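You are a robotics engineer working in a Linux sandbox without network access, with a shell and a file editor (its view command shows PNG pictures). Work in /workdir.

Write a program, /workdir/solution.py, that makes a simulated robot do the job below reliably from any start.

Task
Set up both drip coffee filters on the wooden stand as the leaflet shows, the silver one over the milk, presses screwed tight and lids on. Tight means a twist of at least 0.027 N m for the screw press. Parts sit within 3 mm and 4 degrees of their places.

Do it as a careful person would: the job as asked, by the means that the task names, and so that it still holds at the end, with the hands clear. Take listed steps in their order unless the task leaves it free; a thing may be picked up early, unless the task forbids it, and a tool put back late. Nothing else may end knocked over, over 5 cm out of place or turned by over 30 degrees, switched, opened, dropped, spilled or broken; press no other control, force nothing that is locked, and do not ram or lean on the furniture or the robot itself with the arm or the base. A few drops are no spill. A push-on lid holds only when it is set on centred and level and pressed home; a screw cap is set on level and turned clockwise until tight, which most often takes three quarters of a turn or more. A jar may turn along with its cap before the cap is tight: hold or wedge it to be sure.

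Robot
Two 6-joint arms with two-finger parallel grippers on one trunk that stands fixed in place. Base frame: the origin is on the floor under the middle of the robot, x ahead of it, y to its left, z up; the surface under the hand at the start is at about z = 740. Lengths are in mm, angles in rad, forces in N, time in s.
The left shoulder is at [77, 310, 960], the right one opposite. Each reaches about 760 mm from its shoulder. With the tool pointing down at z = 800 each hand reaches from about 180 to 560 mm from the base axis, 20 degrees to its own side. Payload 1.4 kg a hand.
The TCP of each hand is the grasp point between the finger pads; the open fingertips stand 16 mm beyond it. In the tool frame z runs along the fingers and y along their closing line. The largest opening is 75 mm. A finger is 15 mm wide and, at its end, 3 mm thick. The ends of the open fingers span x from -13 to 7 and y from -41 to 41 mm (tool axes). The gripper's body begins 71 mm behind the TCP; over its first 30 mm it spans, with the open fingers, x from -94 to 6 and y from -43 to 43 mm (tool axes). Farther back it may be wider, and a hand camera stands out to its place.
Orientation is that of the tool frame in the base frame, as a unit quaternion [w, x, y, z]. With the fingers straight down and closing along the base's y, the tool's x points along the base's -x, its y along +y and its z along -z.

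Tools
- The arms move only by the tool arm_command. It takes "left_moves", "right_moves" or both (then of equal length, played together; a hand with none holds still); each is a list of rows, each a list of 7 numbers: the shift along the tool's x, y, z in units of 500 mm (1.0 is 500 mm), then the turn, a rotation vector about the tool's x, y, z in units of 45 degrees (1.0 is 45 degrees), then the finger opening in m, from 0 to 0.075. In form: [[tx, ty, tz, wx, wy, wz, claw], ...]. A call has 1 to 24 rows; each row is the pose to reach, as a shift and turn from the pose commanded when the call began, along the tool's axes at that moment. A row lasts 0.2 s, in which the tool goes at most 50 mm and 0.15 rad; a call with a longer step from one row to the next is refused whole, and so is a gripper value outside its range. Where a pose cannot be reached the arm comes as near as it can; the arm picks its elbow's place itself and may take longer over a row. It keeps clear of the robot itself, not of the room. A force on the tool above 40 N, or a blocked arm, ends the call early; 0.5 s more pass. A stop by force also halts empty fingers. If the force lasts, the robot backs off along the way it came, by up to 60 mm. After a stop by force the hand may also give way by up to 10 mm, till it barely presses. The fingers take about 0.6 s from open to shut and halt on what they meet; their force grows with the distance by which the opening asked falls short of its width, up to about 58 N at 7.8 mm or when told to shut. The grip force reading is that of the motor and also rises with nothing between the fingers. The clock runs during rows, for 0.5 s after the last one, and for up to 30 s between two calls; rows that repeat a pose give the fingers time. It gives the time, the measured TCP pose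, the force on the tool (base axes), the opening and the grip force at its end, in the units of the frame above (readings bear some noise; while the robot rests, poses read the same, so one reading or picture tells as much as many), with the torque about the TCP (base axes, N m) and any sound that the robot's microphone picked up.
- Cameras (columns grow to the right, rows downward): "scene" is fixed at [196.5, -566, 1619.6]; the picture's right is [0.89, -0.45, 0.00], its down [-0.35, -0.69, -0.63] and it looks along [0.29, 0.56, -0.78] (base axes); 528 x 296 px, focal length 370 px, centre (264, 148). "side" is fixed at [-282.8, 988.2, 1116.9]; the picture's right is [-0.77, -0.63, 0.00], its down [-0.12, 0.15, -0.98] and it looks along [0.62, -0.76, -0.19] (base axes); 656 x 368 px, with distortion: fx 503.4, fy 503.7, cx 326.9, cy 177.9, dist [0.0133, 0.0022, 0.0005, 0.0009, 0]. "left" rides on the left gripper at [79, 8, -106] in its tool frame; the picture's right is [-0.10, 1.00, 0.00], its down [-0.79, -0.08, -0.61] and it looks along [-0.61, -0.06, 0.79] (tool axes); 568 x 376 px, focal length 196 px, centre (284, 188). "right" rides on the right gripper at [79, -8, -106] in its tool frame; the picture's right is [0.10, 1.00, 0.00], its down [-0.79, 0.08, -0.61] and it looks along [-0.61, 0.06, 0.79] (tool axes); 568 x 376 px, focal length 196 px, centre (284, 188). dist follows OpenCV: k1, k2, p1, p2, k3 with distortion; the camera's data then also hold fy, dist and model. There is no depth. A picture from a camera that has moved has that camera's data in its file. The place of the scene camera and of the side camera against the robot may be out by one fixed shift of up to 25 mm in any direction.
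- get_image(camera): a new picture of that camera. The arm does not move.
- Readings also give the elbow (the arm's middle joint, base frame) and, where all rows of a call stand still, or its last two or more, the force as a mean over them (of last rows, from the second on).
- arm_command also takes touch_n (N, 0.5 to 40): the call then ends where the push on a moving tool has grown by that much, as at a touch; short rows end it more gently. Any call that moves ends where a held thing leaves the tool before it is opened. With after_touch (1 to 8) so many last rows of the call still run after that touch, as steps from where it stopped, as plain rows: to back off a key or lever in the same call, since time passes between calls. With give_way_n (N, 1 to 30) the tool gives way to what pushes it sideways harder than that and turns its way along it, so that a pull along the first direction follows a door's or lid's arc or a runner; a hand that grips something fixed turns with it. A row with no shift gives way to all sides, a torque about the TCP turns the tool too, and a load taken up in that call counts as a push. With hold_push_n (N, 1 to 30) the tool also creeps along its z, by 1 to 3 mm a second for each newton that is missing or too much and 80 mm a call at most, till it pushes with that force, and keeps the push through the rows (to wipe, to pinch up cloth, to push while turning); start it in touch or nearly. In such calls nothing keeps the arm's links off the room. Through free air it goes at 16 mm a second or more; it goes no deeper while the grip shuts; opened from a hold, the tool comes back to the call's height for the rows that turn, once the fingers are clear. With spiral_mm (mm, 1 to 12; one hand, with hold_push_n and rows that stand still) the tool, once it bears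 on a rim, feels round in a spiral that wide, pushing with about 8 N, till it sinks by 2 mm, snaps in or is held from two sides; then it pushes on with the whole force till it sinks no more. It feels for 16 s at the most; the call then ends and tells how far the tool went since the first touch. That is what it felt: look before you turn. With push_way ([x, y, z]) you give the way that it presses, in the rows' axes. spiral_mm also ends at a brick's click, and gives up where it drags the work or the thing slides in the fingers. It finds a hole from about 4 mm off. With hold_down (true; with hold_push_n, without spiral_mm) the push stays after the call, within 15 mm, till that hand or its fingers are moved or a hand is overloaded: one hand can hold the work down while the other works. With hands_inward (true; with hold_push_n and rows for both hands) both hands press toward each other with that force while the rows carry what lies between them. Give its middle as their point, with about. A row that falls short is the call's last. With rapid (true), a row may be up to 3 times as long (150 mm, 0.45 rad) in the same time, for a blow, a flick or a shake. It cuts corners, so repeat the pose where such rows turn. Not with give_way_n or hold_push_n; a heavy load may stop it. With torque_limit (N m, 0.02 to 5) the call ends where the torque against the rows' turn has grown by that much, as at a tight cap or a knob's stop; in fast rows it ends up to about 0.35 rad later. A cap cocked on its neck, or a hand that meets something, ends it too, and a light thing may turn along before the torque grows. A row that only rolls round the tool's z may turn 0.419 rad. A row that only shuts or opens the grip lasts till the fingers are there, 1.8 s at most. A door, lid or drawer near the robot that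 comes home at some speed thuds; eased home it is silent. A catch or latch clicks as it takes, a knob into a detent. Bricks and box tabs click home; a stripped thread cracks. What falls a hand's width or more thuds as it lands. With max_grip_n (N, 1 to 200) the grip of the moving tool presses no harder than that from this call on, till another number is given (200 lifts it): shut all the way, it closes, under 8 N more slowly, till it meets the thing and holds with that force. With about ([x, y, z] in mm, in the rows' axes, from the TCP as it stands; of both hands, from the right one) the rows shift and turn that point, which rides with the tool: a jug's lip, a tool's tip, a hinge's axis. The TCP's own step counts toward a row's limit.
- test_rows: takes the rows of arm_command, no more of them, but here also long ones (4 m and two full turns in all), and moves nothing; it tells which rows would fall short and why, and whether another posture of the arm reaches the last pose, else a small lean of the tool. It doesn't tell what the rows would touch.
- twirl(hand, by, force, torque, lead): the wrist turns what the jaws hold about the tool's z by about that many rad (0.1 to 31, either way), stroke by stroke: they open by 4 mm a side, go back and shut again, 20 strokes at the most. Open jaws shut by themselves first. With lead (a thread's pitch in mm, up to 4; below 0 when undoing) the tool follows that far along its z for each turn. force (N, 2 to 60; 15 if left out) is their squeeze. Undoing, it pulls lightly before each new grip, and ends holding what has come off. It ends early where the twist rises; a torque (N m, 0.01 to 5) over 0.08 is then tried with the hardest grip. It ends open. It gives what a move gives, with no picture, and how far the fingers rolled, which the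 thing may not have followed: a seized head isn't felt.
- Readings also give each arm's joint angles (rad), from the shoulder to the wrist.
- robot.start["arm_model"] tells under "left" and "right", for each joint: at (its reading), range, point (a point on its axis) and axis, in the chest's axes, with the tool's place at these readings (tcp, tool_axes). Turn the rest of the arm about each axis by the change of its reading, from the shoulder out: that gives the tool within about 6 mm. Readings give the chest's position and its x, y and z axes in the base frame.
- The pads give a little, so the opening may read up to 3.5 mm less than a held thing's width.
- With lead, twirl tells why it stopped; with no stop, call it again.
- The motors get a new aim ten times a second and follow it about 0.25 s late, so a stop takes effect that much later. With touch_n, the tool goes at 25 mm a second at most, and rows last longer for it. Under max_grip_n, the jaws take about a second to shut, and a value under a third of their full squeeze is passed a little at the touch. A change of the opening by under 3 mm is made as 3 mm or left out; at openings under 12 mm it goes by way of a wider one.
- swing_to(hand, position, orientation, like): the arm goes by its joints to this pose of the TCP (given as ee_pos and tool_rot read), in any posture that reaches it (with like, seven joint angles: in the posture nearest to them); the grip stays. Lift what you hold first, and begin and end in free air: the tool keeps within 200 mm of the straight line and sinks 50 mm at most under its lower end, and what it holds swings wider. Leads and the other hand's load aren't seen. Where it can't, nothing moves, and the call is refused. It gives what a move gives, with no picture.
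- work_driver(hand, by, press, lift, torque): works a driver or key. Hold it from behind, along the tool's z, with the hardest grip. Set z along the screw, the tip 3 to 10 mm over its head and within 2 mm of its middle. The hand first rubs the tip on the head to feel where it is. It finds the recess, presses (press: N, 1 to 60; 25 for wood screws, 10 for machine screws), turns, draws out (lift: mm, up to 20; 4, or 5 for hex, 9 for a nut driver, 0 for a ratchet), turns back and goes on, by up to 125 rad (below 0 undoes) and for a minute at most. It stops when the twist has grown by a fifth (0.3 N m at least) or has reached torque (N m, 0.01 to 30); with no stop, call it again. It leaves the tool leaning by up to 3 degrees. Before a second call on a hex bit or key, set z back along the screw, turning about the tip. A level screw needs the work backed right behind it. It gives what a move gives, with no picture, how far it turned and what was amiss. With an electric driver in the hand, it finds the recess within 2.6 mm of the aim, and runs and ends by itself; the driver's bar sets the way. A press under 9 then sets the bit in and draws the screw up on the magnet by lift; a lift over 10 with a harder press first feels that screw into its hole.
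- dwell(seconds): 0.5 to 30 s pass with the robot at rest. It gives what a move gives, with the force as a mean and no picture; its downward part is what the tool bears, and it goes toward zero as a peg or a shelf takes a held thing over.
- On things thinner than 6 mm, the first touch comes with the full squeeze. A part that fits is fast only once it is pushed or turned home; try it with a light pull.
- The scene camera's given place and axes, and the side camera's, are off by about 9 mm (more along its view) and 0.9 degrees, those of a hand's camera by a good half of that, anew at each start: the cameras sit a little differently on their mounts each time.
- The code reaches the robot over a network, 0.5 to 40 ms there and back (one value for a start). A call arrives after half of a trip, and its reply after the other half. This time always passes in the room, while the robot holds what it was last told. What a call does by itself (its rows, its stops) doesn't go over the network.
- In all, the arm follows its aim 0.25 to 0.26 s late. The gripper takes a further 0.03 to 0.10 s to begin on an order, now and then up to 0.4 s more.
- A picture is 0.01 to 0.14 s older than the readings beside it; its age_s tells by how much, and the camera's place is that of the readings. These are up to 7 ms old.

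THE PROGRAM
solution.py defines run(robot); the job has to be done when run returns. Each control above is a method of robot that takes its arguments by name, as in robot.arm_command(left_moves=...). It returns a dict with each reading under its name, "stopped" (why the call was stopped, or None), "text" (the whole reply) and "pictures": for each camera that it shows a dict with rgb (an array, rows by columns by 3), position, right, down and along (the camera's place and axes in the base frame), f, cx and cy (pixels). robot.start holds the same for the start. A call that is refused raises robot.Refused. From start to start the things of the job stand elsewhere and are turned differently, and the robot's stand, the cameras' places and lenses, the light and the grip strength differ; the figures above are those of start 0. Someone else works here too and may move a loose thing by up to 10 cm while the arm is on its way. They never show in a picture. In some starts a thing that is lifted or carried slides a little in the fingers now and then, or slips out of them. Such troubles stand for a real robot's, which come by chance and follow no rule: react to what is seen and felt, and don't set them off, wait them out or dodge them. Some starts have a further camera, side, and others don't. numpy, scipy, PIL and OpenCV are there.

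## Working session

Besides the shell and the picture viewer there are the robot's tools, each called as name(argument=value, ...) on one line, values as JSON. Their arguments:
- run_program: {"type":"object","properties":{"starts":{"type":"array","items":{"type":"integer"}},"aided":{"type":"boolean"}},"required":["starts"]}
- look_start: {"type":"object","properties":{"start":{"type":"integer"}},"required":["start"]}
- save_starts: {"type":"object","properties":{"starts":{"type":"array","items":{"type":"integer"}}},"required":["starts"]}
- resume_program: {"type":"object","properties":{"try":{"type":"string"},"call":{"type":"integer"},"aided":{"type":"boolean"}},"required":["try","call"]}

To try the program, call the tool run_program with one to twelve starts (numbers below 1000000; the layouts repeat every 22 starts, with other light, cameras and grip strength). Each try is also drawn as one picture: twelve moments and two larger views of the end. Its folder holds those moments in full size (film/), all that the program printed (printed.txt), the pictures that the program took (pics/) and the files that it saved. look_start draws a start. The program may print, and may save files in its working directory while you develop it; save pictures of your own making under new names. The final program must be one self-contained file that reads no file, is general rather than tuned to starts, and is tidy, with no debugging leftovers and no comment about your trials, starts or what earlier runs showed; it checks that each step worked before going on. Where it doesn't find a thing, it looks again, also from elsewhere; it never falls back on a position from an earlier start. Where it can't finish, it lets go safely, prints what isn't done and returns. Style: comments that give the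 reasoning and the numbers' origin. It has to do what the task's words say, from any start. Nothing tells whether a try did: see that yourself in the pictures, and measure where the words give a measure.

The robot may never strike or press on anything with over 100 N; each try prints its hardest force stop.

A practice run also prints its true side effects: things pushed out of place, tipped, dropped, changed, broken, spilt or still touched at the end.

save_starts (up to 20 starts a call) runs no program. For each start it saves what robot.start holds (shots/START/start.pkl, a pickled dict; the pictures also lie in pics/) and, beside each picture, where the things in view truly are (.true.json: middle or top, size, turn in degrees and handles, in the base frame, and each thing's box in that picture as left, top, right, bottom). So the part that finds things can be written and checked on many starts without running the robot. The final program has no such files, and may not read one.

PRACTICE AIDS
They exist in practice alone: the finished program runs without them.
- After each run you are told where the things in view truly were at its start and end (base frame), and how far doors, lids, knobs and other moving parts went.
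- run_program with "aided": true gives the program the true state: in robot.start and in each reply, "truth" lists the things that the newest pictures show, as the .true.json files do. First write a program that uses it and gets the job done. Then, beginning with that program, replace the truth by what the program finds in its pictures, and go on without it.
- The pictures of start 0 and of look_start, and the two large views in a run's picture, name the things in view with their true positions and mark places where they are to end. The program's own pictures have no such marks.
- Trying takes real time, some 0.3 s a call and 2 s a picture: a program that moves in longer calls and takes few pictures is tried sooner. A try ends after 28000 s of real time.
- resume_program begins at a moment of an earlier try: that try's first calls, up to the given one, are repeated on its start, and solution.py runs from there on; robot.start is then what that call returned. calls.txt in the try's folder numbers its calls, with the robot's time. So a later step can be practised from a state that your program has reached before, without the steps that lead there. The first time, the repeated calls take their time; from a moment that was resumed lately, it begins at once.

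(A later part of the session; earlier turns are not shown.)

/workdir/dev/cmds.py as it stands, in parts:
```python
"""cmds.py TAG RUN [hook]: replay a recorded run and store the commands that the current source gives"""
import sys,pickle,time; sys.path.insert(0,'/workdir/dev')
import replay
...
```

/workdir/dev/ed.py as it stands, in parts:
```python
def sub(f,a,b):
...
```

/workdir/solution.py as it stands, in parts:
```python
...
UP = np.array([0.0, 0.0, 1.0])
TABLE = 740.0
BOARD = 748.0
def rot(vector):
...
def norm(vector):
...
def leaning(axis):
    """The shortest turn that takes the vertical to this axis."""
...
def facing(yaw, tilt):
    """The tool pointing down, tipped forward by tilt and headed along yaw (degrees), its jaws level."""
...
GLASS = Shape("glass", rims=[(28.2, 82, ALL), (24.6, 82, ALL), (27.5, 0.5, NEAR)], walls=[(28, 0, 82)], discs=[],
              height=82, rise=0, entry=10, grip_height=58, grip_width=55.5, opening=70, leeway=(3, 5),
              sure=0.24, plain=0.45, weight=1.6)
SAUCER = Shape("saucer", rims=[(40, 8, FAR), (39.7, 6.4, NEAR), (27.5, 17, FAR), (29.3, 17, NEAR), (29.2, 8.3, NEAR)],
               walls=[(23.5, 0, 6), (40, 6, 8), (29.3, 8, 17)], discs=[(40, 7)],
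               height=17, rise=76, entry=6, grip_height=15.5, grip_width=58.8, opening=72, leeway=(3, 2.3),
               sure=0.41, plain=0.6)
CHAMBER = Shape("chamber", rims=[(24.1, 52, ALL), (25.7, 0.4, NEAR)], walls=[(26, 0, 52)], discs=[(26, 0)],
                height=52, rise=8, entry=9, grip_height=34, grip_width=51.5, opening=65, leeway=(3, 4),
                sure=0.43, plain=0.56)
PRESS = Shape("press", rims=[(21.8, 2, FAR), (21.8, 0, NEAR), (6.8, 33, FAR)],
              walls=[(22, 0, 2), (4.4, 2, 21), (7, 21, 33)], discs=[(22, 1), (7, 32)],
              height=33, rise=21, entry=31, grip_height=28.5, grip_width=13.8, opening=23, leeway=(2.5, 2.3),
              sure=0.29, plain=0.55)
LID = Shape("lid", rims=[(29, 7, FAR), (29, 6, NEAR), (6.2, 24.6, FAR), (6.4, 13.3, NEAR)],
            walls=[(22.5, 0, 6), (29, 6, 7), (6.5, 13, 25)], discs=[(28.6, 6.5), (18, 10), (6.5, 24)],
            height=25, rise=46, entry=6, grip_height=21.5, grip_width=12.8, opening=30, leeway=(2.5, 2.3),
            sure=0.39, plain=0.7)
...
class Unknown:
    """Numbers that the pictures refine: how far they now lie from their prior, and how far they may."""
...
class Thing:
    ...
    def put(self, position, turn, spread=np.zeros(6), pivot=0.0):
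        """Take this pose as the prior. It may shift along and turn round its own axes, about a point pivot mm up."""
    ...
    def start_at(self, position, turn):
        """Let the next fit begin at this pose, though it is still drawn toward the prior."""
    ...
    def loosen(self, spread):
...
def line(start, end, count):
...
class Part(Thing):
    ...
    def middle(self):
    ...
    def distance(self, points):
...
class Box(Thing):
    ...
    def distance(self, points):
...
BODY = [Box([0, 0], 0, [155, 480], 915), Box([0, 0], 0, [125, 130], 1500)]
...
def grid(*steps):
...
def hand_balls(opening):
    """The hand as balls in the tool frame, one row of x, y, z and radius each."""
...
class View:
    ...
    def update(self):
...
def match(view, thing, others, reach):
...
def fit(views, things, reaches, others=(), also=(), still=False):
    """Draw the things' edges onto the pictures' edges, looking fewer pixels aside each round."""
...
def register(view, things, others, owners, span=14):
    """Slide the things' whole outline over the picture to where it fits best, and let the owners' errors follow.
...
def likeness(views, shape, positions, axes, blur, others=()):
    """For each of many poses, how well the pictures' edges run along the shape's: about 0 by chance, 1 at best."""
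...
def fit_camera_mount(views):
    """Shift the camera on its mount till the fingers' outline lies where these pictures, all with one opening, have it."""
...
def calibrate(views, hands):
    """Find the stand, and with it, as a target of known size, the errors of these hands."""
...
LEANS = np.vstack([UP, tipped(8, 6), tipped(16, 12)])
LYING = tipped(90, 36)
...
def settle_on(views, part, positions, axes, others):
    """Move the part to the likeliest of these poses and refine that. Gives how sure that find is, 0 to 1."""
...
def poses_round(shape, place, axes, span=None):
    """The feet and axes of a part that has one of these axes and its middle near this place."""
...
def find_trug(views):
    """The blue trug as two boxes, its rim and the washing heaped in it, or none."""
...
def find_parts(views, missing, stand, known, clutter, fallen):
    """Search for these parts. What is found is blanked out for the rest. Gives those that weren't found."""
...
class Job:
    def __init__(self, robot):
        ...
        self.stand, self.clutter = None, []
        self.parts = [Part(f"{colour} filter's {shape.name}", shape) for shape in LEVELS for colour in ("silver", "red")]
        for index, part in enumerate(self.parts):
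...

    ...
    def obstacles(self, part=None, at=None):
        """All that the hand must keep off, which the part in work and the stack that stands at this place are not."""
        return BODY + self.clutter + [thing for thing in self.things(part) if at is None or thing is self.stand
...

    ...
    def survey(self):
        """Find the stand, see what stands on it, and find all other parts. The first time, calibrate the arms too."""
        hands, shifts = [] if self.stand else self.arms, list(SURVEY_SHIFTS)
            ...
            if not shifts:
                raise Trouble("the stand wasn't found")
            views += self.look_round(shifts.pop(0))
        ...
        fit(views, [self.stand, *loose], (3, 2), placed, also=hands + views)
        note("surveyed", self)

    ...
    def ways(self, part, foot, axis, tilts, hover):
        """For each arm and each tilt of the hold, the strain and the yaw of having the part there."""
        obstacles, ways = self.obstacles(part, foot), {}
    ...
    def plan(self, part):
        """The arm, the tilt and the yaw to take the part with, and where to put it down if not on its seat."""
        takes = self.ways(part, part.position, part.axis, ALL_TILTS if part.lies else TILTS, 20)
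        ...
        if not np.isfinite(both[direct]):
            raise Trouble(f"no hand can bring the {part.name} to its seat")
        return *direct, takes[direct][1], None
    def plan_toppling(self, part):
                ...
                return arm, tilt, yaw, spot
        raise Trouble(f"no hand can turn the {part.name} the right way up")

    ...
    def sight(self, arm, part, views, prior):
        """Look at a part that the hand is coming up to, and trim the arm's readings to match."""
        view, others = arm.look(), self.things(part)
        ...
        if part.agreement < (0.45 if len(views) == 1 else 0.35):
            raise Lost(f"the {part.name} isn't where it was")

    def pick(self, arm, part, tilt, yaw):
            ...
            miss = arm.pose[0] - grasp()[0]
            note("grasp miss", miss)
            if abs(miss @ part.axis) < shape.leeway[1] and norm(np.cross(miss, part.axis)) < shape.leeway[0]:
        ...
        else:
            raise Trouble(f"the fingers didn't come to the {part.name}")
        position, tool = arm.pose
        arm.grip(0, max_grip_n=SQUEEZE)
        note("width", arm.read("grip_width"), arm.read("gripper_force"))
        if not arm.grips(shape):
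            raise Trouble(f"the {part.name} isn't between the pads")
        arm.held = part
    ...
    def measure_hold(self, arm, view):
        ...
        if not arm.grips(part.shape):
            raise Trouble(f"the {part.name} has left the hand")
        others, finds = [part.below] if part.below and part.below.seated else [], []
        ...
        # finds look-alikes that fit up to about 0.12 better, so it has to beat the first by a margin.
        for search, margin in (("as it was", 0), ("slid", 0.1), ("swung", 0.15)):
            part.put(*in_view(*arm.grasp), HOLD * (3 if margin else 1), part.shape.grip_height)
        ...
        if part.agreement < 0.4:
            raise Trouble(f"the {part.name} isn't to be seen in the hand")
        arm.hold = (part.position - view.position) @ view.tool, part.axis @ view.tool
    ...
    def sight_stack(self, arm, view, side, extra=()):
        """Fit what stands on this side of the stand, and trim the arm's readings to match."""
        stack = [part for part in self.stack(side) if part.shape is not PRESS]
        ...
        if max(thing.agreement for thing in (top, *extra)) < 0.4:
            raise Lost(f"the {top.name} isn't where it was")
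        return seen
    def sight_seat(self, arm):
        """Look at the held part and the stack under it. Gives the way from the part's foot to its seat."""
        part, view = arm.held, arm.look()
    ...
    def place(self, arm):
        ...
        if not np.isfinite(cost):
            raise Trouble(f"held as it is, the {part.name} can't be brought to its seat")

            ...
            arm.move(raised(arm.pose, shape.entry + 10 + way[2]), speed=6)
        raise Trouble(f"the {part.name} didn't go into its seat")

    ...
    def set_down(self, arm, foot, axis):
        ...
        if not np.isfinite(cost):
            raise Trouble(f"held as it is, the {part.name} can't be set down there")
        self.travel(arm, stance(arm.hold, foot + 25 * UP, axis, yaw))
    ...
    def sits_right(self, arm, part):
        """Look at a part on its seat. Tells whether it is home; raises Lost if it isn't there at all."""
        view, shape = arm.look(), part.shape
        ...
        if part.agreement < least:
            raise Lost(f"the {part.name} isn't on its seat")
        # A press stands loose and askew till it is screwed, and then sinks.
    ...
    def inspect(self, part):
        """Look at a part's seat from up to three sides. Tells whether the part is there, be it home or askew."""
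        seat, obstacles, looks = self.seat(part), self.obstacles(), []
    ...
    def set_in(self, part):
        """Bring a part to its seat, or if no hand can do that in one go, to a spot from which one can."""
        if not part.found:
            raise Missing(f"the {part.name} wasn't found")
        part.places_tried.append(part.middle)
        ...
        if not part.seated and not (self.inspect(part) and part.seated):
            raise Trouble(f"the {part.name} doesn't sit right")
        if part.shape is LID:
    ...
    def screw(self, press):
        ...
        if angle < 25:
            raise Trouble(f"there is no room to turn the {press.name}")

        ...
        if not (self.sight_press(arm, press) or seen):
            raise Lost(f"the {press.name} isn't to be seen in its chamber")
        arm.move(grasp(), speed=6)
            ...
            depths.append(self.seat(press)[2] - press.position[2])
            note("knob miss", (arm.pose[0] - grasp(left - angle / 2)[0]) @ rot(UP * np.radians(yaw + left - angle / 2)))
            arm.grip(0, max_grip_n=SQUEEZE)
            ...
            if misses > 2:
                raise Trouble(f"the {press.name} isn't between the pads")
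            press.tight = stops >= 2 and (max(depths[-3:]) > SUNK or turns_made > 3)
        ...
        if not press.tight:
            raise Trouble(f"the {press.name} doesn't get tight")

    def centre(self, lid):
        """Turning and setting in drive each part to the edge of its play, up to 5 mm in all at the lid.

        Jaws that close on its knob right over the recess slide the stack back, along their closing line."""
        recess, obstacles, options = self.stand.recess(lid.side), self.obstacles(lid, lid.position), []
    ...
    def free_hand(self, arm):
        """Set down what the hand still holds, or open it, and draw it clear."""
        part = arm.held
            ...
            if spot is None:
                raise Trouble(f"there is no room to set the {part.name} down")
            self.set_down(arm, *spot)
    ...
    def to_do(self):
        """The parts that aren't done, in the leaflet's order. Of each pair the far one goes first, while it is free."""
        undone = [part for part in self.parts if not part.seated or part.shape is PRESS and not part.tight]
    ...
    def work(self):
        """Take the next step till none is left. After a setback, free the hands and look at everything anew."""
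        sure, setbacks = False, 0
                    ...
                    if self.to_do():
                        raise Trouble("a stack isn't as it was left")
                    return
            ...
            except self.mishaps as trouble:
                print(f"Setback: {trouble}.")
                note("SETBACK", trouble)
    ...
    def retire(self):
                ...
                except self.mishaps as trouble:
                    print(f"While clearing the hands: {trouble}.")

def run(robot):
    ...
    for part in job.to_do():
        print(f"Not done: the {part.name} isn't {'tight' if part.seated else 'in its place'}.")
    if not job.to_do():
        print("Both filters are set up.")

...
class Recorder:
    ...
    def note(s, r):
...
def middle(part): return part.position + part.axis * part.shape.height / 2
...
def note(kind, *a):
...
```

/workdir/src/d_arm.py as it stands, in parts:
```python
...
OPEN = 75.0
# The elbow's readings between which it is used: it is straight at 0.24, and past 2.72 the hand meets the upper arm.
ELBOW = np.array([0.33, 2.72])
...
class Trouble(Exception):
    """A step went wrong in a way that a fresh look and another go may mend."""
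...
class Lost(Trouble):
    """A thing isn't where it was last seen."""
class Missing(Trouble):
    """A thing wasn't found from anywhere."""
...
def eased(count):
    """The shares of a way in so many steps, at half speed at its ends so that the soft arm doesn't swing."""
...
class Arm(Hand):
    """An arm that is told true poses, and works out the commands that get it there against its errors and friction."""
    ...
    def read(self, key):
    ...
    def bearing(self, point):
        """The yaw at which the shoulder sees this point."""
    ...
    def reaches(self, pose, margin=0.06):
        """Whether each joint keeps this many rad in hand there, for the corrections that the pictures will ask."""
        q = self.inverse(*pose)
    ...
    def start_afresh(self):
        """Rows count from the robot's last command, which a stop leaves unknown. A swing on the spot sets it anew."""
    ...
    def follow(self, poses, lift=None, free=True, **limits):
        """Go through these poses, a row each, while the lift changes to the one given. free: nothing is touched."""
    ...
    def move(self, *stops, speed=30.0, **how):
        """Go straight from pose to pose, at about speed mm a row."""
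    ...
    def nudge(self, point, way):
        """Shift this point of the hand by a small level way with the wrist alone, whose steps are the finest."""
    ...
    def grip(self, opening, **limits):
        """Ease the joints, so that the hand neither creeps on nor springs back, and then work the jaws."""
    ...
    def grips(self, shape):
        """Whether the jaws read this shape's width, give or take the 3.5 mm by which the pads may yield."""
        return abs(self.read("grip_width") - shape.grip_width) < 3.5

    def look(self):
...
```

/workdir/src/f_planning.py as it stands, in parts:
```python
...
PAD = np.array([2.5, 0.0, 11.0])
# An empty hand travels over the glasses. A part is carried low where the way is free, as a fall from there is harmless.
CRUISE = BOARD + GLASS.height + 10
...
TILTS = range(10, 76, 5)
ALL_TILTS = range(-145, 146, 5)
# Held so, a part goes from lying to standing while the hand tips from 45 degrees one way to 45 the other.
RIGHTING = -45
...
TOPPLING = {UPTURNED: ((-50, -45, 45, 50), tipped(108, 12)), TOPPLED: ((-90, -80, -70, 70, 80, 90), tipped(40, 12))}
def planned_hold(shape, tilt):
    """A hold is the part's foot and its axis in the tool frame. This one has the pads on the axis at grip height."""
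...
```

```bash
cd /workdir; python - <<'EOF'
import sys; sys.path.insert(0,'/workdir/dev')
from ed import *
sub('d_arm.py',"# The elbow's readings between which it is used: it is straight at 0.24, and past 2.72 the hand meets the upper arm.","# The elbow's readings between which it is used: it is straight at 0.24, and its range ends at 3.1 with the arm folded\n# flat, which the hand's own bulk doesn't allow.")
sub('f_planning.py',"# An empty hand travels over the glasses. A part is carried low where the way is free, as a fall from there is harmless.","# An empty hand travels over the glasses. A part is carried just over the stand, where a fall does least harm.")
sub('f_planning.py',"# Held so, a part goes from lying to standing while the hand tips from 45 degrees one way to 45 the other.","# Held so, a part goes from lying to standing with the hand never more than 45 degrees off the vertical.")
EOF
cat > src/g_job.py <<'EOF'


# ---------------------------------------------------------------------------------------------------------------------
# The job
# ---------------------------------------------------------------------------------------------------------------------

# The leaflet's order.
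LEVELS = (GLASS, SAUCER, CHAMBER, PRESS, LID)
# The left hand's poses for looking round (x, y, z, yaw, tilt); the right one mirrors them. The first five cover its
# half of the table. The rest see the middle with the wrist turned every way, which tells its three errors apart.
SURVEY = np.array([(400, 330, 960, 0, 25), (380, 530, 950, 0, 22), (440, 420, 920, -25, 25), (500, 320, 920, 0, 35),
                   (430, 330, 910, 5, 10), (440, 170, 920, 30, 25), (470, 200, 920, -5, 35), (390, 140, 910, -50, 15),
                   (470, 70, 920, -10, 42), (400, 170, 940, -75, 25)])
# If something is missing, the round is made again from nearer the robot, and then from higher up and farther out.
SURVEY_SHIFTS = [(0, 0, 0, 0, 0), (-110, 20, 0, 0, -10), (-30, 40, 30, -10, -5)]
# Over ten times the weight of a glass, and just over the third of the full squeeze under which the jaws overshoot.
SQUEEZE = 22.0
# How far a held part is likely to lie from where it was gripped, along and round its own axes (ahead, across, up).
# The pads fix it across, but let it slide along them and swing about them.
HOLD_SPREAD = np.array([1.5, 1, 3, 0.01, 0.08, 0])
# Where to aim a part, ahead of and beside its seat, for the first go and for each further one. Distance is seen worse
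# than direction, and a hand that touches down slides forward, so the first aims are a little short.
AIMS = np.array([(-0.6, 0), (-2, 0), (1.2, 0), (-0.6, 1.2), (-0.6, -1.2), (3, 0), (-3.5, 0)])
# Tight is 0.027 N m; the reading is noisy, so more is asked. Under a push of 10 N the stack's own friction holds about
# 0.065 N m, so it stays put till then.
TWIST = 0.045
PUSH = 10.0
# A press takes six turns and sinks 4.8 mm. A twist counts only after about half of either, as a cocked thread jams too.
LEAST_TURNS, LEAST_SINK, MOST_TURNS = 3, 2.0, 12
# The job has 12 steps; setbacks and putting parts down in between add to them.
MOST_STEPS = 40
MOST_SETBACKS = 10


class Job:
    def __init__(self, robot):
        self.robot = robot
        # A picture with nothing in it can leave a fit without a solution, which counts as one more setback.
        self.mishaps = Trouble, robot.Refused, ArithmeticError, LookupError, ValueError, cv2.error
        self.arms = [Arm(robot, name) for name in ("left", "right")]
        self.stand, self.clutter = None, []
        self.parts = [Part(f"{colour} filter's {shape.name}", shape)
                      for shape in LEVELS for colour in ("silver", "red")]
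        for index, part in enumerate(self.parts):
            # The leaflet has the silver filter on the left. Press and lid both rest in the chamber.
            part.side = 1 - 2 * (index % 2)
            if part.shape is not GLASS:
                part.below = self.parts[index - (4 if part.shape is LID else 2)]

    # --- What is where

    def things(self, but=None):
        return [thing for thing in (self.stand, *self.parts) if thing and thing is not but]

    def obstacles(self, part=None, at=None):
        """All that the hand must keep off, which the part in work and the stack that stands at this place are not."""
        return BODY + self.clutter + [thing for thing in self.things(part) if at is None or thing is self.stand
                                      or norm((thing.position - at)[:2]) > 30]

    def stack(self, side):
        return [part for part in self.parts if part.seated and part.side == side]

    def seat(self, part):
        """Where the part's foot belongs: in the part below, up to 0.5 mm toward the recess so that play won't add up."""
        recess = self.stand.recess(part.side)
        if part.below is None:
            return recess
        under = part.below.position
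        aside = (recess - under) * [1, 1, 0]
        return under + aside * min(0.5, 0.5 / (norm(aside) + 1e-6)) + UP * part.shape.rise

    def to_do(self):
        """The parts that aren't done, in the leaflet's order. Of each pair the far one goes first, while it is free."""
        undone = [part for part in self.parts if not part.seated or (part.shape is PRESS and not part.tight)]
        far = 1 if self.stand is None or self.stand.turn[0, 0] > 0 else -1
        return sorted(undone, key=lambda part: (LEVELS.index(part.kind), part.side != far))

    # --- Getting about. Speeds are in mm a row: about 30 in the open, 10 near things, 5 into a seat.

    def park(self, but=None):
        for arm in self.arms:
            if arm is not but and not arm.parked:
                arm.trim = np.zeros(6)
                arm.move(*route(arm, arm.rest, self.obstacles(arm.held)), speed=32)

    def travel(self, arm, goal, opening=None):
        """Only one arm is over the table at a time. A part is carried more slowly, as milk may slop."""
        self.park(but=arm)
        arm.trim = np.zeros(6)
        stops = route(arm, goal, self.obstacles(arm.held))
        arm.opening = arm.opening if opening is None else opening
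        arm.move(*stops, speed=22 if arm.held else 32)

    # --- Looking round

    def look_round(self, shift):
        """Pictures of the table by both hands, from 50 mm above all that stands on it."""
        lowest, views = max(part.position[2] + part.shape.height for part in self.parts) + 50, []
        self.park()
        for arm in self.arms:
            own, arm.opening = [], OPEN
            with contextlib.suppress(self.robot.Refused):
                arm.start_afresh()
            for x, y, z, yaw, tilt in SURVEY + shift:
                pose = np.array([x, y * arm.side, max(z, lowest)]), facing(yaw * arm.side, tilt)
                if arm.reaches(pose):
                    arm.move(pose)
                    own.append(arm.look())
            arm.move(arm.rest)
            if not arm.mount_shift.any():
                own.insert(0, View(arm, self.robot.start["pictures"][arm.name], OPEN))
                fit_camera_mount(own)
            views += own
        return views

    def find_stand(self, views, hands):
        """Make sure of the stand, or else search for it. What stands on it is then looked for at its new place."""
        if self.stand:
            self.stand.loosen([4, 4, 0, 0, 0, 0.02])
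            fit(views, [self.stand], (4, 3, 2), self.parts, also=views)
            note("stand", round(self.stand.agreement, 2))
            if self.stand.agreement > 0.55:
                return True
        stand = calibrate(views, hands)
        if stand is None:
            return False
        # Side 1 is the left one, or once work has begun, the one that was.
        if stand.turn[:, 0] @ (self.stand.turn[:, 0] if self.stand else [0, 1, 0]) < 0:
            stand.put(stand.position, rot(UP * np.pi) @ stand.turn, [20, 20, 0, 0, 0, 0.1])
        self.stand, self.clutter = stand, find_trug(views)
        for part in self.parts:
            if part.seated:
                part.put(self.seat(part), np.eye(3))
        return True

    def survey(self):
        """Find the stand, see what stands on it, and find all other parts. The first time, calibrate the arms too."""
        first, shifts = self.stand is None, list(SURVEY_SHIFTS)
        hands, views = self.arms if first else [], self.look_round(shifts.pop(0))
        while not self.find_stand(views, hands):
            if not shifts:
                raise Missing("the stand wasn't found")
            views += self.look_round(shifts.pop(0))
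        for part in self.parts:
            part.shape, part.askew = part.kind, False
        self.inspect_stacks()
        missing = [part for part in self.parts if not part.seated]
        placed = [part for part in self.parts if part.seated or part.askew]
        # The recesses look like parts, so the stand is blanked out at first, and searched only if something is missing.
        missing = find_parts(views, missing, self.stand, [self.stand, *placed], self.clutter, fallen=not first)
        while missing and shifts:
            views += self.look_round(shifts.pop(0))
            known = [part for part in self.parts if part not in missing]
            missing = find_parts(views, missing, self.stand, known, self.clutter, fallen=True)
        # What is still missing may be hidden by a part that is taken before it, so the work goes on till it is due.
        for part in self.parts:
            part.found = part not in missing
        # Last, refine all together. What stands flat on a board is held to that, which pins down the arms' heights.
        placed = [part for part in self.parts if part.seated or part.askew]
        loose = [part for part in self.parts if part.found and part not in placed]
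        for part in loose:
            if part.lean < 5 and abs(part.position[2] - BOARD) < 4:
                part.put([*part.position[:2], BOARD], np.eye(3), [5, 5, 0.5, 0.002, 0.002, 0])
        fit(views, [self.stand, *loose], (3, 2), placed, also=hands + views)
        note("surveyed", self)

    def close_look(self, arm, view):
        """Ready a view for finding the arm's errors near this pose, beginning from the last ones."""
        view.error = Unknown(2 * VIEW_SPREAD)
        view.error.value += arm.trim
        view.update()
        return view

    def sight(self, arm, part, views, prior):
        """Look at a part that the hand is coming up to, and trim the arm's readings to match."""
        view, others = self.close_look(arm, arm.look()), self.things(part)
        views.append(view)
        register(view, [part], others, [view])
        last = part.position, part.turn
        part.put(*prior, [2, 2, 1.5, 0.03, 0.03, 0])
        part.start_at(*last)
        fit(views, [part], (3, 2, 2), others, also=views)
        arm.trim = view.error.value + view.q - arm.q
        # Only the newest picture can tell that it is still there. Close up, the fingers shade it, so less is asked.
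        fit([view], [part], (2,), others, still=True)
        note("sight", arm, part)
        if part.agreement < (0.45 if len(views) == 1 else 0.35):
            raise Lost(f"the {part.name} isn't where it was")

    def measure_hold(self, arm, view):
        """See how the part sits in the hand."""
        def in_view(foot, axis):
            return view.position + view.tool @ foot, view.tool @ upright(axis)

        part, (foot, axis) = arm.held, arm.hold
        if not arm.grips(part.shape):
            raise Trouble(f"the {part.name} has left the hand")
        others, finds = [part.below] if part.below and part.below.seated else [], []
        # The part may have slid or swung between the pads, so the search widens till it fits well. A wider one also
        # finds look-alikes that fit up to about 0.12 better, so it has to beat the first by a margin.
        for search, margin in (("as it was", 0), ("slid", 0.1), ("swung", 0.15)):
            part.put(*in_view(*arm.grasp), HOLD_SPREAD * (3 if margin else 1), part.shape.grip_height)
            part.start_at(*in_view(foot, axis))
            if search == "slid":
                register(view, [part], others, [part], span=18)
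            if search == "swung":
                # Up to 35 degrees about the pads, and down as far as they can still hold it.
                moves = grid(np.arange(-0.6, 0.61, 0.05), np.arange(-6, 30, 2), np.arange(-8, 9, 2))
                holds = [(PAD + turn @ (foot - PAD - axis * slide) + [ahead, 0, 0], turn @ axis)
                         for swing, slide, ahead in moves for turn in [rot([0, swing, 0])]]
                feet, axes = np.swapaxes(holds, 0, 1) @ view.tool.T
                part.start_at(*in_view(*holds[likeness([view], part.shape, view.position + feet, axes, 1.2).argmax()]))
            fit([view], [part], (3, 2, 2) if margin else (4, 3, 2, 2), others)
            finds.append((part.agreement, margin, part.position, part.turn))
            if part.agreement > 0.72:
                break
        part.agreement, moved, position, turn = max(finds, key=lambda find: find[0] - find[1])
        part.put(position, turn)
        note("hold", arm, part)
        if part.agreement < 0.4:
            raise Trouble(f"the {part.name} isn't to be seen in the hand")
        arm.hold = (part.position - view.position) @ view.tool, part.axis @ view.tool
        arm.grasp = arm.hold if moved else arm.grasp
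        view.in_hand = [copy.copy(part)]

    def sight_stack(self, arm, view, side, newcomers=()):
        """Fit what stands on this side of the stand, and trim the arm's readings to match."""
        # A press is down in its chamber, where it shows too little.
        stack = [part for part in self.stack(side) if part.shape is not PRESS]
        self.close_look(arm, view)
        self.stand.loosen(np.zeros(6))
        for part in stack:
            part.loosen([1, 1, 0, 0, 0, 0])
        seen = [self.stand, *stack, *newcomers]
        others = [thing for thing in self.things(arm.held) if thing not in seen]
        register(view, seen, others, [view])
        if len(stack) > 1 and not newcomers:
            # Each part has 1.5 mm of play in the one below, and the top one's adds up.
            stack[-1].loosen([2.5, 2.5, 0, 0, 0, 0])
            register(view, stack[-1:], others + seen[:-1], stack[-1:], span=7)
        fit([view], seen, (3, 2, 2), others, also=[view])
        arm.trim = view.error.value + view.q - arm.q
        top = (stack or [self.stand])[-1]
        if max(thing.agreement for thing in (top, *newcomers)) < 0.4:
            raise Lost(f"the {top.name} isn't where it was")

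    def sight_seat(self, arm):
        """Look at the held part and the stack under it. Gives the way from the part's foot to its seat."""
        part, view = arm.held, arm.look()
        self.measure_hold(arm, view)
        self.sight_stack(arm, view, part.side)
        part.put(view.position + view.tool @ arm.hold[0], leaning(view.tool @ arm.hold[1]))
        note("seat", arm, part, self.seat(part) - part.position, [self.stand, *self.stack(part.side)])
        return self.seat(part) - part.position

    def sight_press(self, arm, press):
        """Look how deep the press sits in its chamber. Tells whether it shows, which in the hand's shade it may not."""
        height = press.position[2]
        press.put([*press.below.position[:2], height], np.eye(3))
        view = arm.look()
        self.sight_stack(arm, view, press.side)
        press.put([*press.below.position[:2], height], np.eye(3), [0.3, 0.3, 1.5, 0, 0, 0])
        fit([view], [press], (3, 2, 2), [press.below])
        note("press", arm, press)
        # The chamber's shiny inside alone agrees with a press by up to about 0.5.
        shows = press.agreement >= 0.52
        if not shows:
            press.put([*press.below.position[:2], height], np.eye(3))
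        return shows

    def sits_right(self, arm, part):
        """Look at a part on its seat. Tells whether it is home; raises Lost if it isn't there at all."""
        view, shape = arm.look(), part.shape
        part.put(self.seat(part), np.eye(3), [2, 2, 3, 0.08, 0.08, 0])
        self.sight_stack(arm, view, part.side, [part])
        note("seated", arm, part, self.seat(part) - part.position, [self.stand, *self.stack(part.side), part])
        least = shape.plain
        for span in (10, 30):
            if part.agreement < least:
                # It may lie on the rim. Among so many poses a bare stack scores up to 0.67, so a find has to beat that.
                poses = poses_round(shape, self.seat(part) + UP * shape.entry / 2, LEANS, span)
                settle_on([view], part, *poses, [])
                least = 0.7
                note("askew", arm, part, self.seat(part) - part.position, [part])
        if part.agreement < least:
            raise Lost(f"the {part.name} isn't on its seat")
        # On a rim a part is 6 mm too high, or with one edge on it, leans by over 5 degrees. A press stands loose and
        # askew till it is screwed, and then sinks.
        way, (rise, lean) = self.seat(part) - part.position, (7, 9) if shape is PRESS else (3.6, 3.5)
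        if abs(way[2]) > rise or norm(way[:2]) > 5 or part.lean > lean:
            return False
        part.put([*part.position[:2], self.seat(part)[2]], np.eye(3))
        return True

    def inspect(self, part):
        """Look at a part's seat from up to three sides. Tells whether the part is there, be it home or askew."""
        seat, obstacles, looks = self.seat(part), self.obstacles(), []
        for arm, tilt, aside in itertools.product(self.arms, (15, 30, 45), (-30, 0, 30)):
            pose = backed(stance(planned_hold(part.shape, tilt), seat, UP, arm.bearing(seat) + aside), 75)
            cost = strain(arm, [pose], hand_balls(OPEN), obstacles) + abs(tilt - 25) / 10 + abs(aside) / 100
            looks.append((cost + arm.parked, arm, pose))
        found, part.seated = None, False
        for cost, arm, pose in sorted(looks, key=lambda look: look[0])[:3]:
            if np.isfinite(cost) and not part.seated:
                self.travel(arm, pose, OPEN)
                try:
                    part.seated = self.sits_right(arm, part)
                    found = part.position, part.turn
                except Lost:
                    part.put(seat, np.eye(3))
        if found:
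            part.put(*found)
        part.askew = bool(found) and not part.seated
        return bool(found)

    def inspect_stacks(self):
        """Go down each stack to the first part that is there, home or askew. It vouches for those under it."""
        for side in (1, -1):
            for part in reversed(self.parts):
                if part.side == side and part.may_be_seated and not part.tight and self.inspect(part):
                    break

    # --- Planning

    def ways(self, part, foot, axis, tilts, hover):
        """For each arm and each tilt of the hold, the strain and the yaw of having the part there."""
        obstacles, ways = self.obstacles(part, foot), {}
        for arm, tilt in itertools.product(self.arms, tilts):
            cost, yaw = best_heading(arm, part.shape, planned_hold(part.shape, tilt), foot, axis, obstacles, hover)
            # Where there is a choice, another go is made with another hold.
            ways[arm, tilt] = cost + sum(arm is used and abs(tilt - was) < 10 for used, was in part.ways_tried), yaw
        return ways

    def free_spot(self, part, holds, axes, most=100, drop=0):
        """The easiest foot and axis, drop mm over the table, at which each arm can have the part in its hold, or None.

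        The strip between the robot and the boards is bare and in easy reach. The strain has to stay under most."""
        places, obstacles = grid(np.arange(300, 391, 30), np.arange(-240, 241, 40), [TABLE]), self.obstacles(part)
        for obstacle in obstacles:
            # Room for the part and a finger, and for what is dropped, room to roll.
            places = places[obstacle.distance(places + 10 * UP) > 55 + 2 * drop]
        best = None
        for place, axis in itertools.product(places + UP * drop, axes):
            foot, cost = part.shape.foot(place, axis), norm(place - part.position) / 200
            for arm, hold in holds:
                cost += best_heading(arm, part.shape, hold, foot, axis, obstacles, 20)[0] if cost < most else 0
            if cost < most:
                best, most = (foot, axis), cost
        note("spot", round(most, 1), best)
        return best

    def plan(self, part):
        """The arm, the tilt and the yaw to take the part with, and where to put it down if not on its seat."""
        takes = self.ways(part, part.position, part.axis, ALL_TILTS if part.lies else TILTS, 20)
        gives = self.ways(part, self.seat(part), UP, TILTS, part.shape.entry + 15)
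        # Setting in is the finer work, so it counts half as much again. A second grip is worth one tight spot.
        both = {way: takes[way][0] + 1.5 * gives[way][0] for way in gives}
        take, give, direct = (min(costs, key=costs.get) for costs in (takes, gives, both))
        note("plan", part.name, [(round(c, 1), w[0].name, w[1]) for c, w in ((both[direct], direct), (takes[take][0], take), (gives[give][0], give))])
        if both[direct] > takes[take][0] + 1.5 * gives[give][0] + 8:
            # Stand it where it can be taken anew. If no hold does for that, first lay it so that one does.
            takers = [way for way in sorted(takes, key=takes.get) if takes[way][0] < takes[take][0] + 12]
            options = [(way, give, [UP]) for way in takers if abs(way[1]) <= TILTS[-1]]
            options += [(way, (way[0], RIGHTING), LYING[::3]) for way in takers if part.lies]
            for most, (way, then, axes) in itertools.product((20, 50), options):
                holds = [(arm, planned_hold(part.shape, tilt)) for arm, tilt in (way, then)]
                spot = self.free_spot(part, holds, axes, most)
                if spot:
                    return *way, takes[way][1], spot
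        if not np.isfinite(both[direct]):
            raise Trouble(f"no hand can bring the {part.name} to its seat")
        return *direct, takes[direct][1], None

    def plan_toppling(self, part):
        """The same for a fallen part that is let go on its edge, so as to topple the right way up."""
        tilts, axes = TOPPLING[part.shape]
        takes = self.ways(part, part.position, part.axis, tilts, 20)
        for most, (arm, tilt) in itertools.product((20, 50), sorted(takes, key=takes.get)):
            cost, yaw = takes[arm, tilt]
            spot = cost < most and self.free_spot(part, [(arm, planned_hold(part.shape, tilt))], axes, most, drop=20)
            if spot:
                return arm, tilt, yaw, spot
        raise Trouble(f"no hand can turn the {part.name} the right way up")

    # --- Moving parts

    def pick(self, arm, part, tilt, yaw):
        """Come up to the part with a look from 75 and from 22 mm, grip it once the pads are seen to be right, lift it."""
        def grasp(shift=0):
            return stance(hold, part.position + shift, part.axis, yaw)

        shape, views, prior = part.shape, [], (part.position, part.turn)
        hold, aside = planned_hold(shape, tilt), np.zeros(3)
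        self.travel(arm, backed(grasp(), 75), shape.opening)
        self.sight(arm, part, views, prior)
        arm.move(backed(grasp(), 22), speed=15)
        self.sight(arm, part, views, prior)
        for _ in range(5):
            arm.move(grasp(aside), speed=8)
            self.sight(arm, part, views, prior)
            miss = arm.pose[0] - grasp()[0]
            note("grasp miss", miss)
            if abs(miss @ part.axis) < shape.leeway[1] and norm(np.cross(miss, part.axis)) < shape.leeway[0]:
                break
            # Friction swallows a small correction, so back off and come again, aiming off by most of the miss.
            aside = np.clip(aside - 0.6 * miss, -4, 4)
            arm.move(backed(grasp(), 8), speed=8)
        else:
            raise Trouble(f"the fingers didn't come to the {part.name}")
        position, tool = arm.pose
        arm.grip(0, max_grip_n=SQUEEZE)
        note("width", arm.read("grip_width"), arm.read("gripper_force"))
        if not arm.grips(shape):
            raise Trouble(f"the {part.name} isn't between the pads")
        # The jaws have drawn it to their middle.
        arm.held = part
        arm.hold = arm.grasp = ((part.position - position) @ tool) * [1, 0, 1], part.axis @ tool
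        arm.move(raised(arm.pose, 20), speed=8, lift=shape.weight)
        self.measure_hold(arm, arm.look())

    def place(self, arm):
        """Line the held part up 4 mm over the rim, lower it, and check that it has gone in; else try another aim."""
        def over(height, aim=0):
            return stance(arm.hold, self.seat(part) + aim + UP * height, UP, yaw)

        part, shape, seat = arm.held, arm.held.shape, self.seat(arm.held)
        cost, yaw = best_heading(arm, shape, arm.hold, seat, UP, self.obstacles(part, seat), shape.entry + 15)
        if not np.isfinite(cost):
            raise Trouble(f"held as it is, the {part.name} can't be brought to its seat")
        # A press has far to go, so it is checked 8 mm under the rim.
        rest = shape.entry - 8 if shape is PRESS else 0
        self.travel(arm, over(shape.entry + 26))
        self.sight_seat(arm)
        for aim in AIMS @ rot(UP * np.radians(yaw))[:, :2].T:
            arm.move(over(shape.entry + 4, aim), speed=6)
            way = self.sight_seat(arm) + aim
            # The wrist's finest step is about 1 mm; over 5 mm it would tip the part too much.
            for _ in range(6):
                if 1.0 < norm(way[:2]) < 5:
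                    arm.nudge(part.position, way)
                    way = self.sight_seat(arm) + aim
            # Lower it only within its play, and 2.5 mm too far, which the soft arm turns into a push of 1 to 3 N.
            if norm(way[:2]) < 1.6:
                position, tool = goal = raised(arm.pose, way[2] + rest - 2.5)
                arm.move(goal, speed=4, free=False)
                felt = (arm.pose[0] - position + (arm.pose[1] - tool) @ arm.hold[0])[2] - 2.5
                way = self.sight_seat(arm)
                note("felt", round(felt, 1))
                # Both the joints and the picture have to say that it is nearer to its seat than to the rim.
                if max(felt, -way[2] - rest) < min(shape.entry, 8) / 2 + 0.3:
                    if rest:
                        arm.move(over(-1), speed=5, free=False)
                    return
            arm.move(raised(arm.pose, shape.entry + 10 + way[2]), speed=6)
        raise Trouble(f"the {part.name} didn't go into its seat")

    def let_go(self, arm):
        arm.lift = 0.0
        arm.grip(arm.held.shape.opening)
        arm.held = None
        arm.move(backed(arm.pose, 15), backed(arm.pose, 70), speed=12)

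    def set_down(self, arm, foot, axis):
        """Put the held part down at a free spot, going 3 mm too far so that it surely rests."""
        part = arm.held
        cost, yaw = best_heading(arm, part.shape, arm.hold, foot, axis, self.obstacles(part), 20)
        if not np.isfinite(cost):
            raise Trouble(f"held as it is, the {part.name} can't be set down there")
        self.travel(arm, stance(arm.hold, foot + 25 * UP, axis, yaw))
        self.measure_hold(arm, arm.look())
        arm.move(stance(arm.hold, foot - 3 * UP, axis, yaw), speed=6, free=False)
        part.put(foot, leaning(axis))
        self.let_go(arm)

    def set_in(self, part):
        """Bring a part to its seat, or if no hand can do that in one go, to a spot from which one can."""
        if not part.found:
            raise Missing(f"the {part.name} wasn't found")
        part.places_tried.append(part.middle)
        topples = part.shape in TOPPLING
        arm, tilt, yaw, spot = self.plan_toppling(part) if topples else self.plan(part)
        part.ways_tried.append((arm, tilt))
        part.may_be_seated = part.askew
        self.pick(arm, part, tilt, yaw)
        part.may_be_seated, part.tight = spot is None, False
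        if spot:
            self.set_down(arm, *spot)
            if topples:
                self.survey()
            return
        self.place(arm)
        self.let_go(arm)
        with contextlib.suppress(Lost):
            part.seated = self.sits_right(arm, part)
        if not part.seated and not (self.inspect(part) and part.seated):
            raise Trouble(f"the {part.name} doesn't sit right")
        if part.shape is LID:
            self.centre(part)

    def centre(self, lid):
        """Turning and setting in drive each part to the edge of its play, up to 5 mm in all at the lid.

        Jaws that close on its knob right over the recess slide the stack back, along their closing line."""
        recess, obstacles, options = self.stand.recess(lid.side), self.obstacles(lid, lid.position), []
        for arm, aside in itertools.product(self.arms, range(-80, 81, 10)):
            home, yaw = [*recess[:2], lid.position[2]], arm.bearing(recess) + aside
            poses = {tilt: stance(planned_hold(LID, tilt), home, UP, yaw) for tilt in range(15, 51, 5)}
            costs = {tilt: strain(arm, [pose, backed(pose, 60)], hand_balls(LID.opening), obstacles)
                     + abs(tilt - 25) / 15 + abs(aside) / 60 + arm.parked for tilt, pose in poses.items()}
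            tilt = min(costs, key=costs.get)
            options.append((costs[tilt], arm, poses[tilt], poses[tilt][1][:, 1]))
        # Two easy poses whose closing lines cross take turns, till the lid is seen within 1 mm from both.
        pair = min(itertools.combinations(options, 2),
                   key=lambda pair: pair[0][0] + pair[1][0] + 10 * (pair[0][3] @ pair[1][3]) ** 2)
        pair, good = sorted(pair, key=lambda option: option[1].parked), 0
        for cost, arm, pose, across in (pair * 3)[:5]:
            if good == 2 or not np.isfinite(cost):
                return
            self.travel(arm, backed(pose, 60), LID.opening)
            self.sight_stack(arm, arm.look(), lid.side)
            # Only the way across the line of sight is seen to 1 mm. From close by too little of the stand is in
            # view, so there it counts from the lid.
            slide = (recess - lid.position) @ across
            note("centre", arm, lid, lid.position - recess, across)
            good = good + 1 if abs(slide) < 1.0 else 0
            if good:
                continue
            arm.move(backed(pose, 15), pose, speed=10)
            for _ in range(4):
                self.sight_stack(arm, arm.look(), lid.side)
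                pad = arm.pose[0] + arm.pose[1] @ PAD
                miss = (lid.position - pad) @ across + slide
                note("jaws", round(slide, 1), round(miss, 1), across, (arm.pose[0] - pose[0])[2].round(1))
                if abs(miss) < 0.7:
                    break
                arm.nudge(pad, across * miss)
            arm.grip(0, max_grip_n=SQUEEZE)
            arm.grip(LID.opening)
            arm.move(backed(arm.pose, 15), backed(arm.pose, 60), speed=12)

    # --- Screwing. The hand can't point straight down this far out, so it swings round the knob on a cone, at about
    # 7 degrees a row, which keeps under a row's 0.15 rad.

    def stroke(self, arm, press, angle, push):
        """Bear down on the gripped knob and turn it clockwise. Tells whether the twist rose as at a tight thread."""
        start, firm = arm.pose, False
        arm.follow([start] * 3, lift=-push, free=False)
        try:
            arm.follow([about(start, press.position, -angle * share) for share in eased(int(angle / 7) + 3)],
                       free=False, torque_limit=TWIST)
        except Stopped as stop:
            if "torque" not in str(stop):
                raise
            firm = True
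        note("stroke", arm, press, firm)
        # After a stop the hand gives way upward by some mm and takes the chamber along, so set that down again.
        ease = about(start, press.position, swung(start, arm.pose)) if firm else arm.pose
        arm.follow([ease] * 2, lift=0.0, free=False)
        return firm

    def screw(self, press):
        """Turn the press stroke by stroke till the twist stops two strokes in a row."""
        def grasp(aside=0.0):
            return stance(planned_hold(PRESS, tilt), press.position, UP, yaw + aside)

        # A wide stroke saves grips, up to 150 degrees; a hand tipped by over 40 degrees would cock the press.
        obstacles = self.obstacles(press, press.position)
        options = [(*widest_stroke(arm, tilt, press.position, obstacles), tilt, arm)
                   for arm in self.arms for tilt in range(10, 51, 5)]
        angle, yaw, tilt, arm = max(options, key=lambda option: min(option[0], 150) / (1 + (option[2] / 42) ** 4))
        angle, yaw = min(angle, 150), yaw - angle / 2
        note("screw", angle, yaw, tilt, arm.name)
        if angle < 25:
            raise Trouble(f"there is no room to turn the {press.name}")
        self.travel(arm, backed(grasp(), 40), PRESS.opening)
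        seen = self.sight_press(arm, press)
        arm.move(backed(grasp(), 15), speed=10)
        if not (self.sight_press(arm, press) or seen):
            raise Lost(f"the {press.name} isn't to be seen in its chamber")
        arm.move(grasp(), speed=6)
        stops, misses, turns_made, depths = 0, 0, 0.0, []
        for _ in range(int(MOST_TURNS * 360 / angle)):
            # A short swing back would end at an unsure height, so after a stop the stroke goes on from where it is.
            left = swung(grasp(), arm.pose) + angle / 2
            if not stops or left < max(30, 0.4 * angle):
                shares = eased(int((angle - left) / 7) + 3)
                arm.follow([grasp(left - angle / 2 + (angle - left) * share) for share in shares])
                left = angle
            self.sight_press(arm, press)
            depths.append(self.seat(press)[2] - press.position[2])
            note("knob miss", (arm.pose[0] - grasp(left - angle / 2)[0]) @ rot(UP * np.radians(yaw + left - angle / 2)))
            arm.grip(0, max_grip_n=SQUEEZE)
            if arm.grips(PRESS):
                # Two turns past the usual six, it is the stack that turns, so bear down harder.
                stops = stops + 1 if self.stroke(arm, press, left, PUSH if turns_made < 8 else 1.4 * PUSH) else 0
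                turns_made += 0 if stops else left / 360
            else:
                stops, misses = 0, misses + 1
            arm.grip(PRESS.opening)
            if misses > 2:
                raise Trouble(f"the {press.name} isn't between the pads")
            press.tight = stops >= 2 and (max(depths[-3:]) > LEAST_SINK or turns_made > LEAST_TURNS)
            if press.tight:
                break
        arm.move(backed(arm.pose, 15), backed(arm.pose, 40), speed=10)
        arm.move(backed(grasp(), 40), speed=25)
        if not press.tight:
            raise Trouble(f"the {press.name} doesn't get tight")

    # --- The whole

    def free_hand(self, arm):
        """Set down what the hand still holds, or open it, and draw it clear."""
        part = arm.held
        if part and arm.grips(part.shape):
            arm.move(raised(arm.pose, part.shape.entry + 10), speed=8, lift=part.shape.weight)
            holds = [(arm, arm.hold)]
            spot = self.free_spot(part, holds, [UP]) or self.free_spot(part, holds, LYING[::3])
            if spot is None:
                raise Trouble(f"there is no room to set the {part.name} down")
            self.set_down(arm, *spot)
            part.may_be_seated = False
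            return
        arm.held, arm.lift = None, 0.0
        if arm.opening == 0:
            arm.grip(min(arm.read("grip_width") + 10, OPEN))
        if clearances([arm.pose], hand_balls(arm.opening), self.obstacles())[0] < 25:
            arm.move(backed(arm.pose, 15), backed(arm.pose, 50), speed=12)

    def work(self):
        """Take the next step till none is left. After a setback, free the hands and look at everything anew."""
        sure, setbacks = False, 0
        for _ in range(MOST_STEPS):
            try:
                if not sure:
                    for arm in self.arms:
                        self.free_hand(arm)
                    self.survey()
                    sure = True
                if not self.to_do():
                    self.inspect_stacks()
                    if self.to_do():
                        raise Trouble("a stack isn't as it was left")
                    return
                part = self.to_do()[0]
                if part.seated:
                    self.screw(part)
                else:
                    self.set_in(part)
            except self.mishaps as trouble:
                print(f"Setback: {trouble}.")
                note("SETBACK", trouble)
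                # What is missing has been searched for from three rounds of places, so three such searches will do.
                sure, setbacks = False, setbacks + (4 if isinstance(trouble, Missing) else 1)
                if setbacks > MOST_SETBACKS:
                    return

    def retire(self):
        """Leave both hands empty and at rest, with three goes for each."""
        for arm, other in (self.arms, self.arms[::-1]):
            for _ in range(3):
                try:
                    self.free_hand(arm)
                    self.park(but=other)
                    break
                except self.mishaps as trouble:
                    print(f"While clearing the hands: {trouble}.")


def run(robot):
    job = Job(robot)
    job.work()
    job.retire()
    for part in job.to_do():
        print(f"Not done: the {part.name} isn't {'tight' if part.seated else 'in its place'}.")
    if not job.to_do():
        print("Both filters are set up.")
EOF
cat > dev/final.sh <<'EOF'
#!/bin/bash
# the final file: src without the note lines
cd /workdir; cat src/[a-y]_*.py | grep -v '^ *note(' > solution.py; python -m py_compile solution.py && wc -l solution.py; awk 'length>120{print FNR": "length": "$0}' solution.py; grep -n "note(" solution.py
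EOF
chmod +x dev/final.sh; dev/final.sh; python -m pyflakes solution.py 2>&1 | head; cat /tmp/a.txt
```

```text
2008 solution.py
1144: 122:         starts = poses_round(shape, place + on_board, axes), poses_round(shape, place + on_table, axes if lying else [UP])
1145: 124:         score, part = max(((settle_on(views, part, *poses, known), part) for poses in starts for part in [Part("", shape)]),
1414: 121:         """Where the part's foot belongs: in the part below, up to 0.5 mm toward the recess so that play won't add up."""
1728: 122:         """Come up to the part with a look from 75 and from 22 mm, grip it once the pads are seen to be right, lift it."""
python3.13: No module named pyflakes
```

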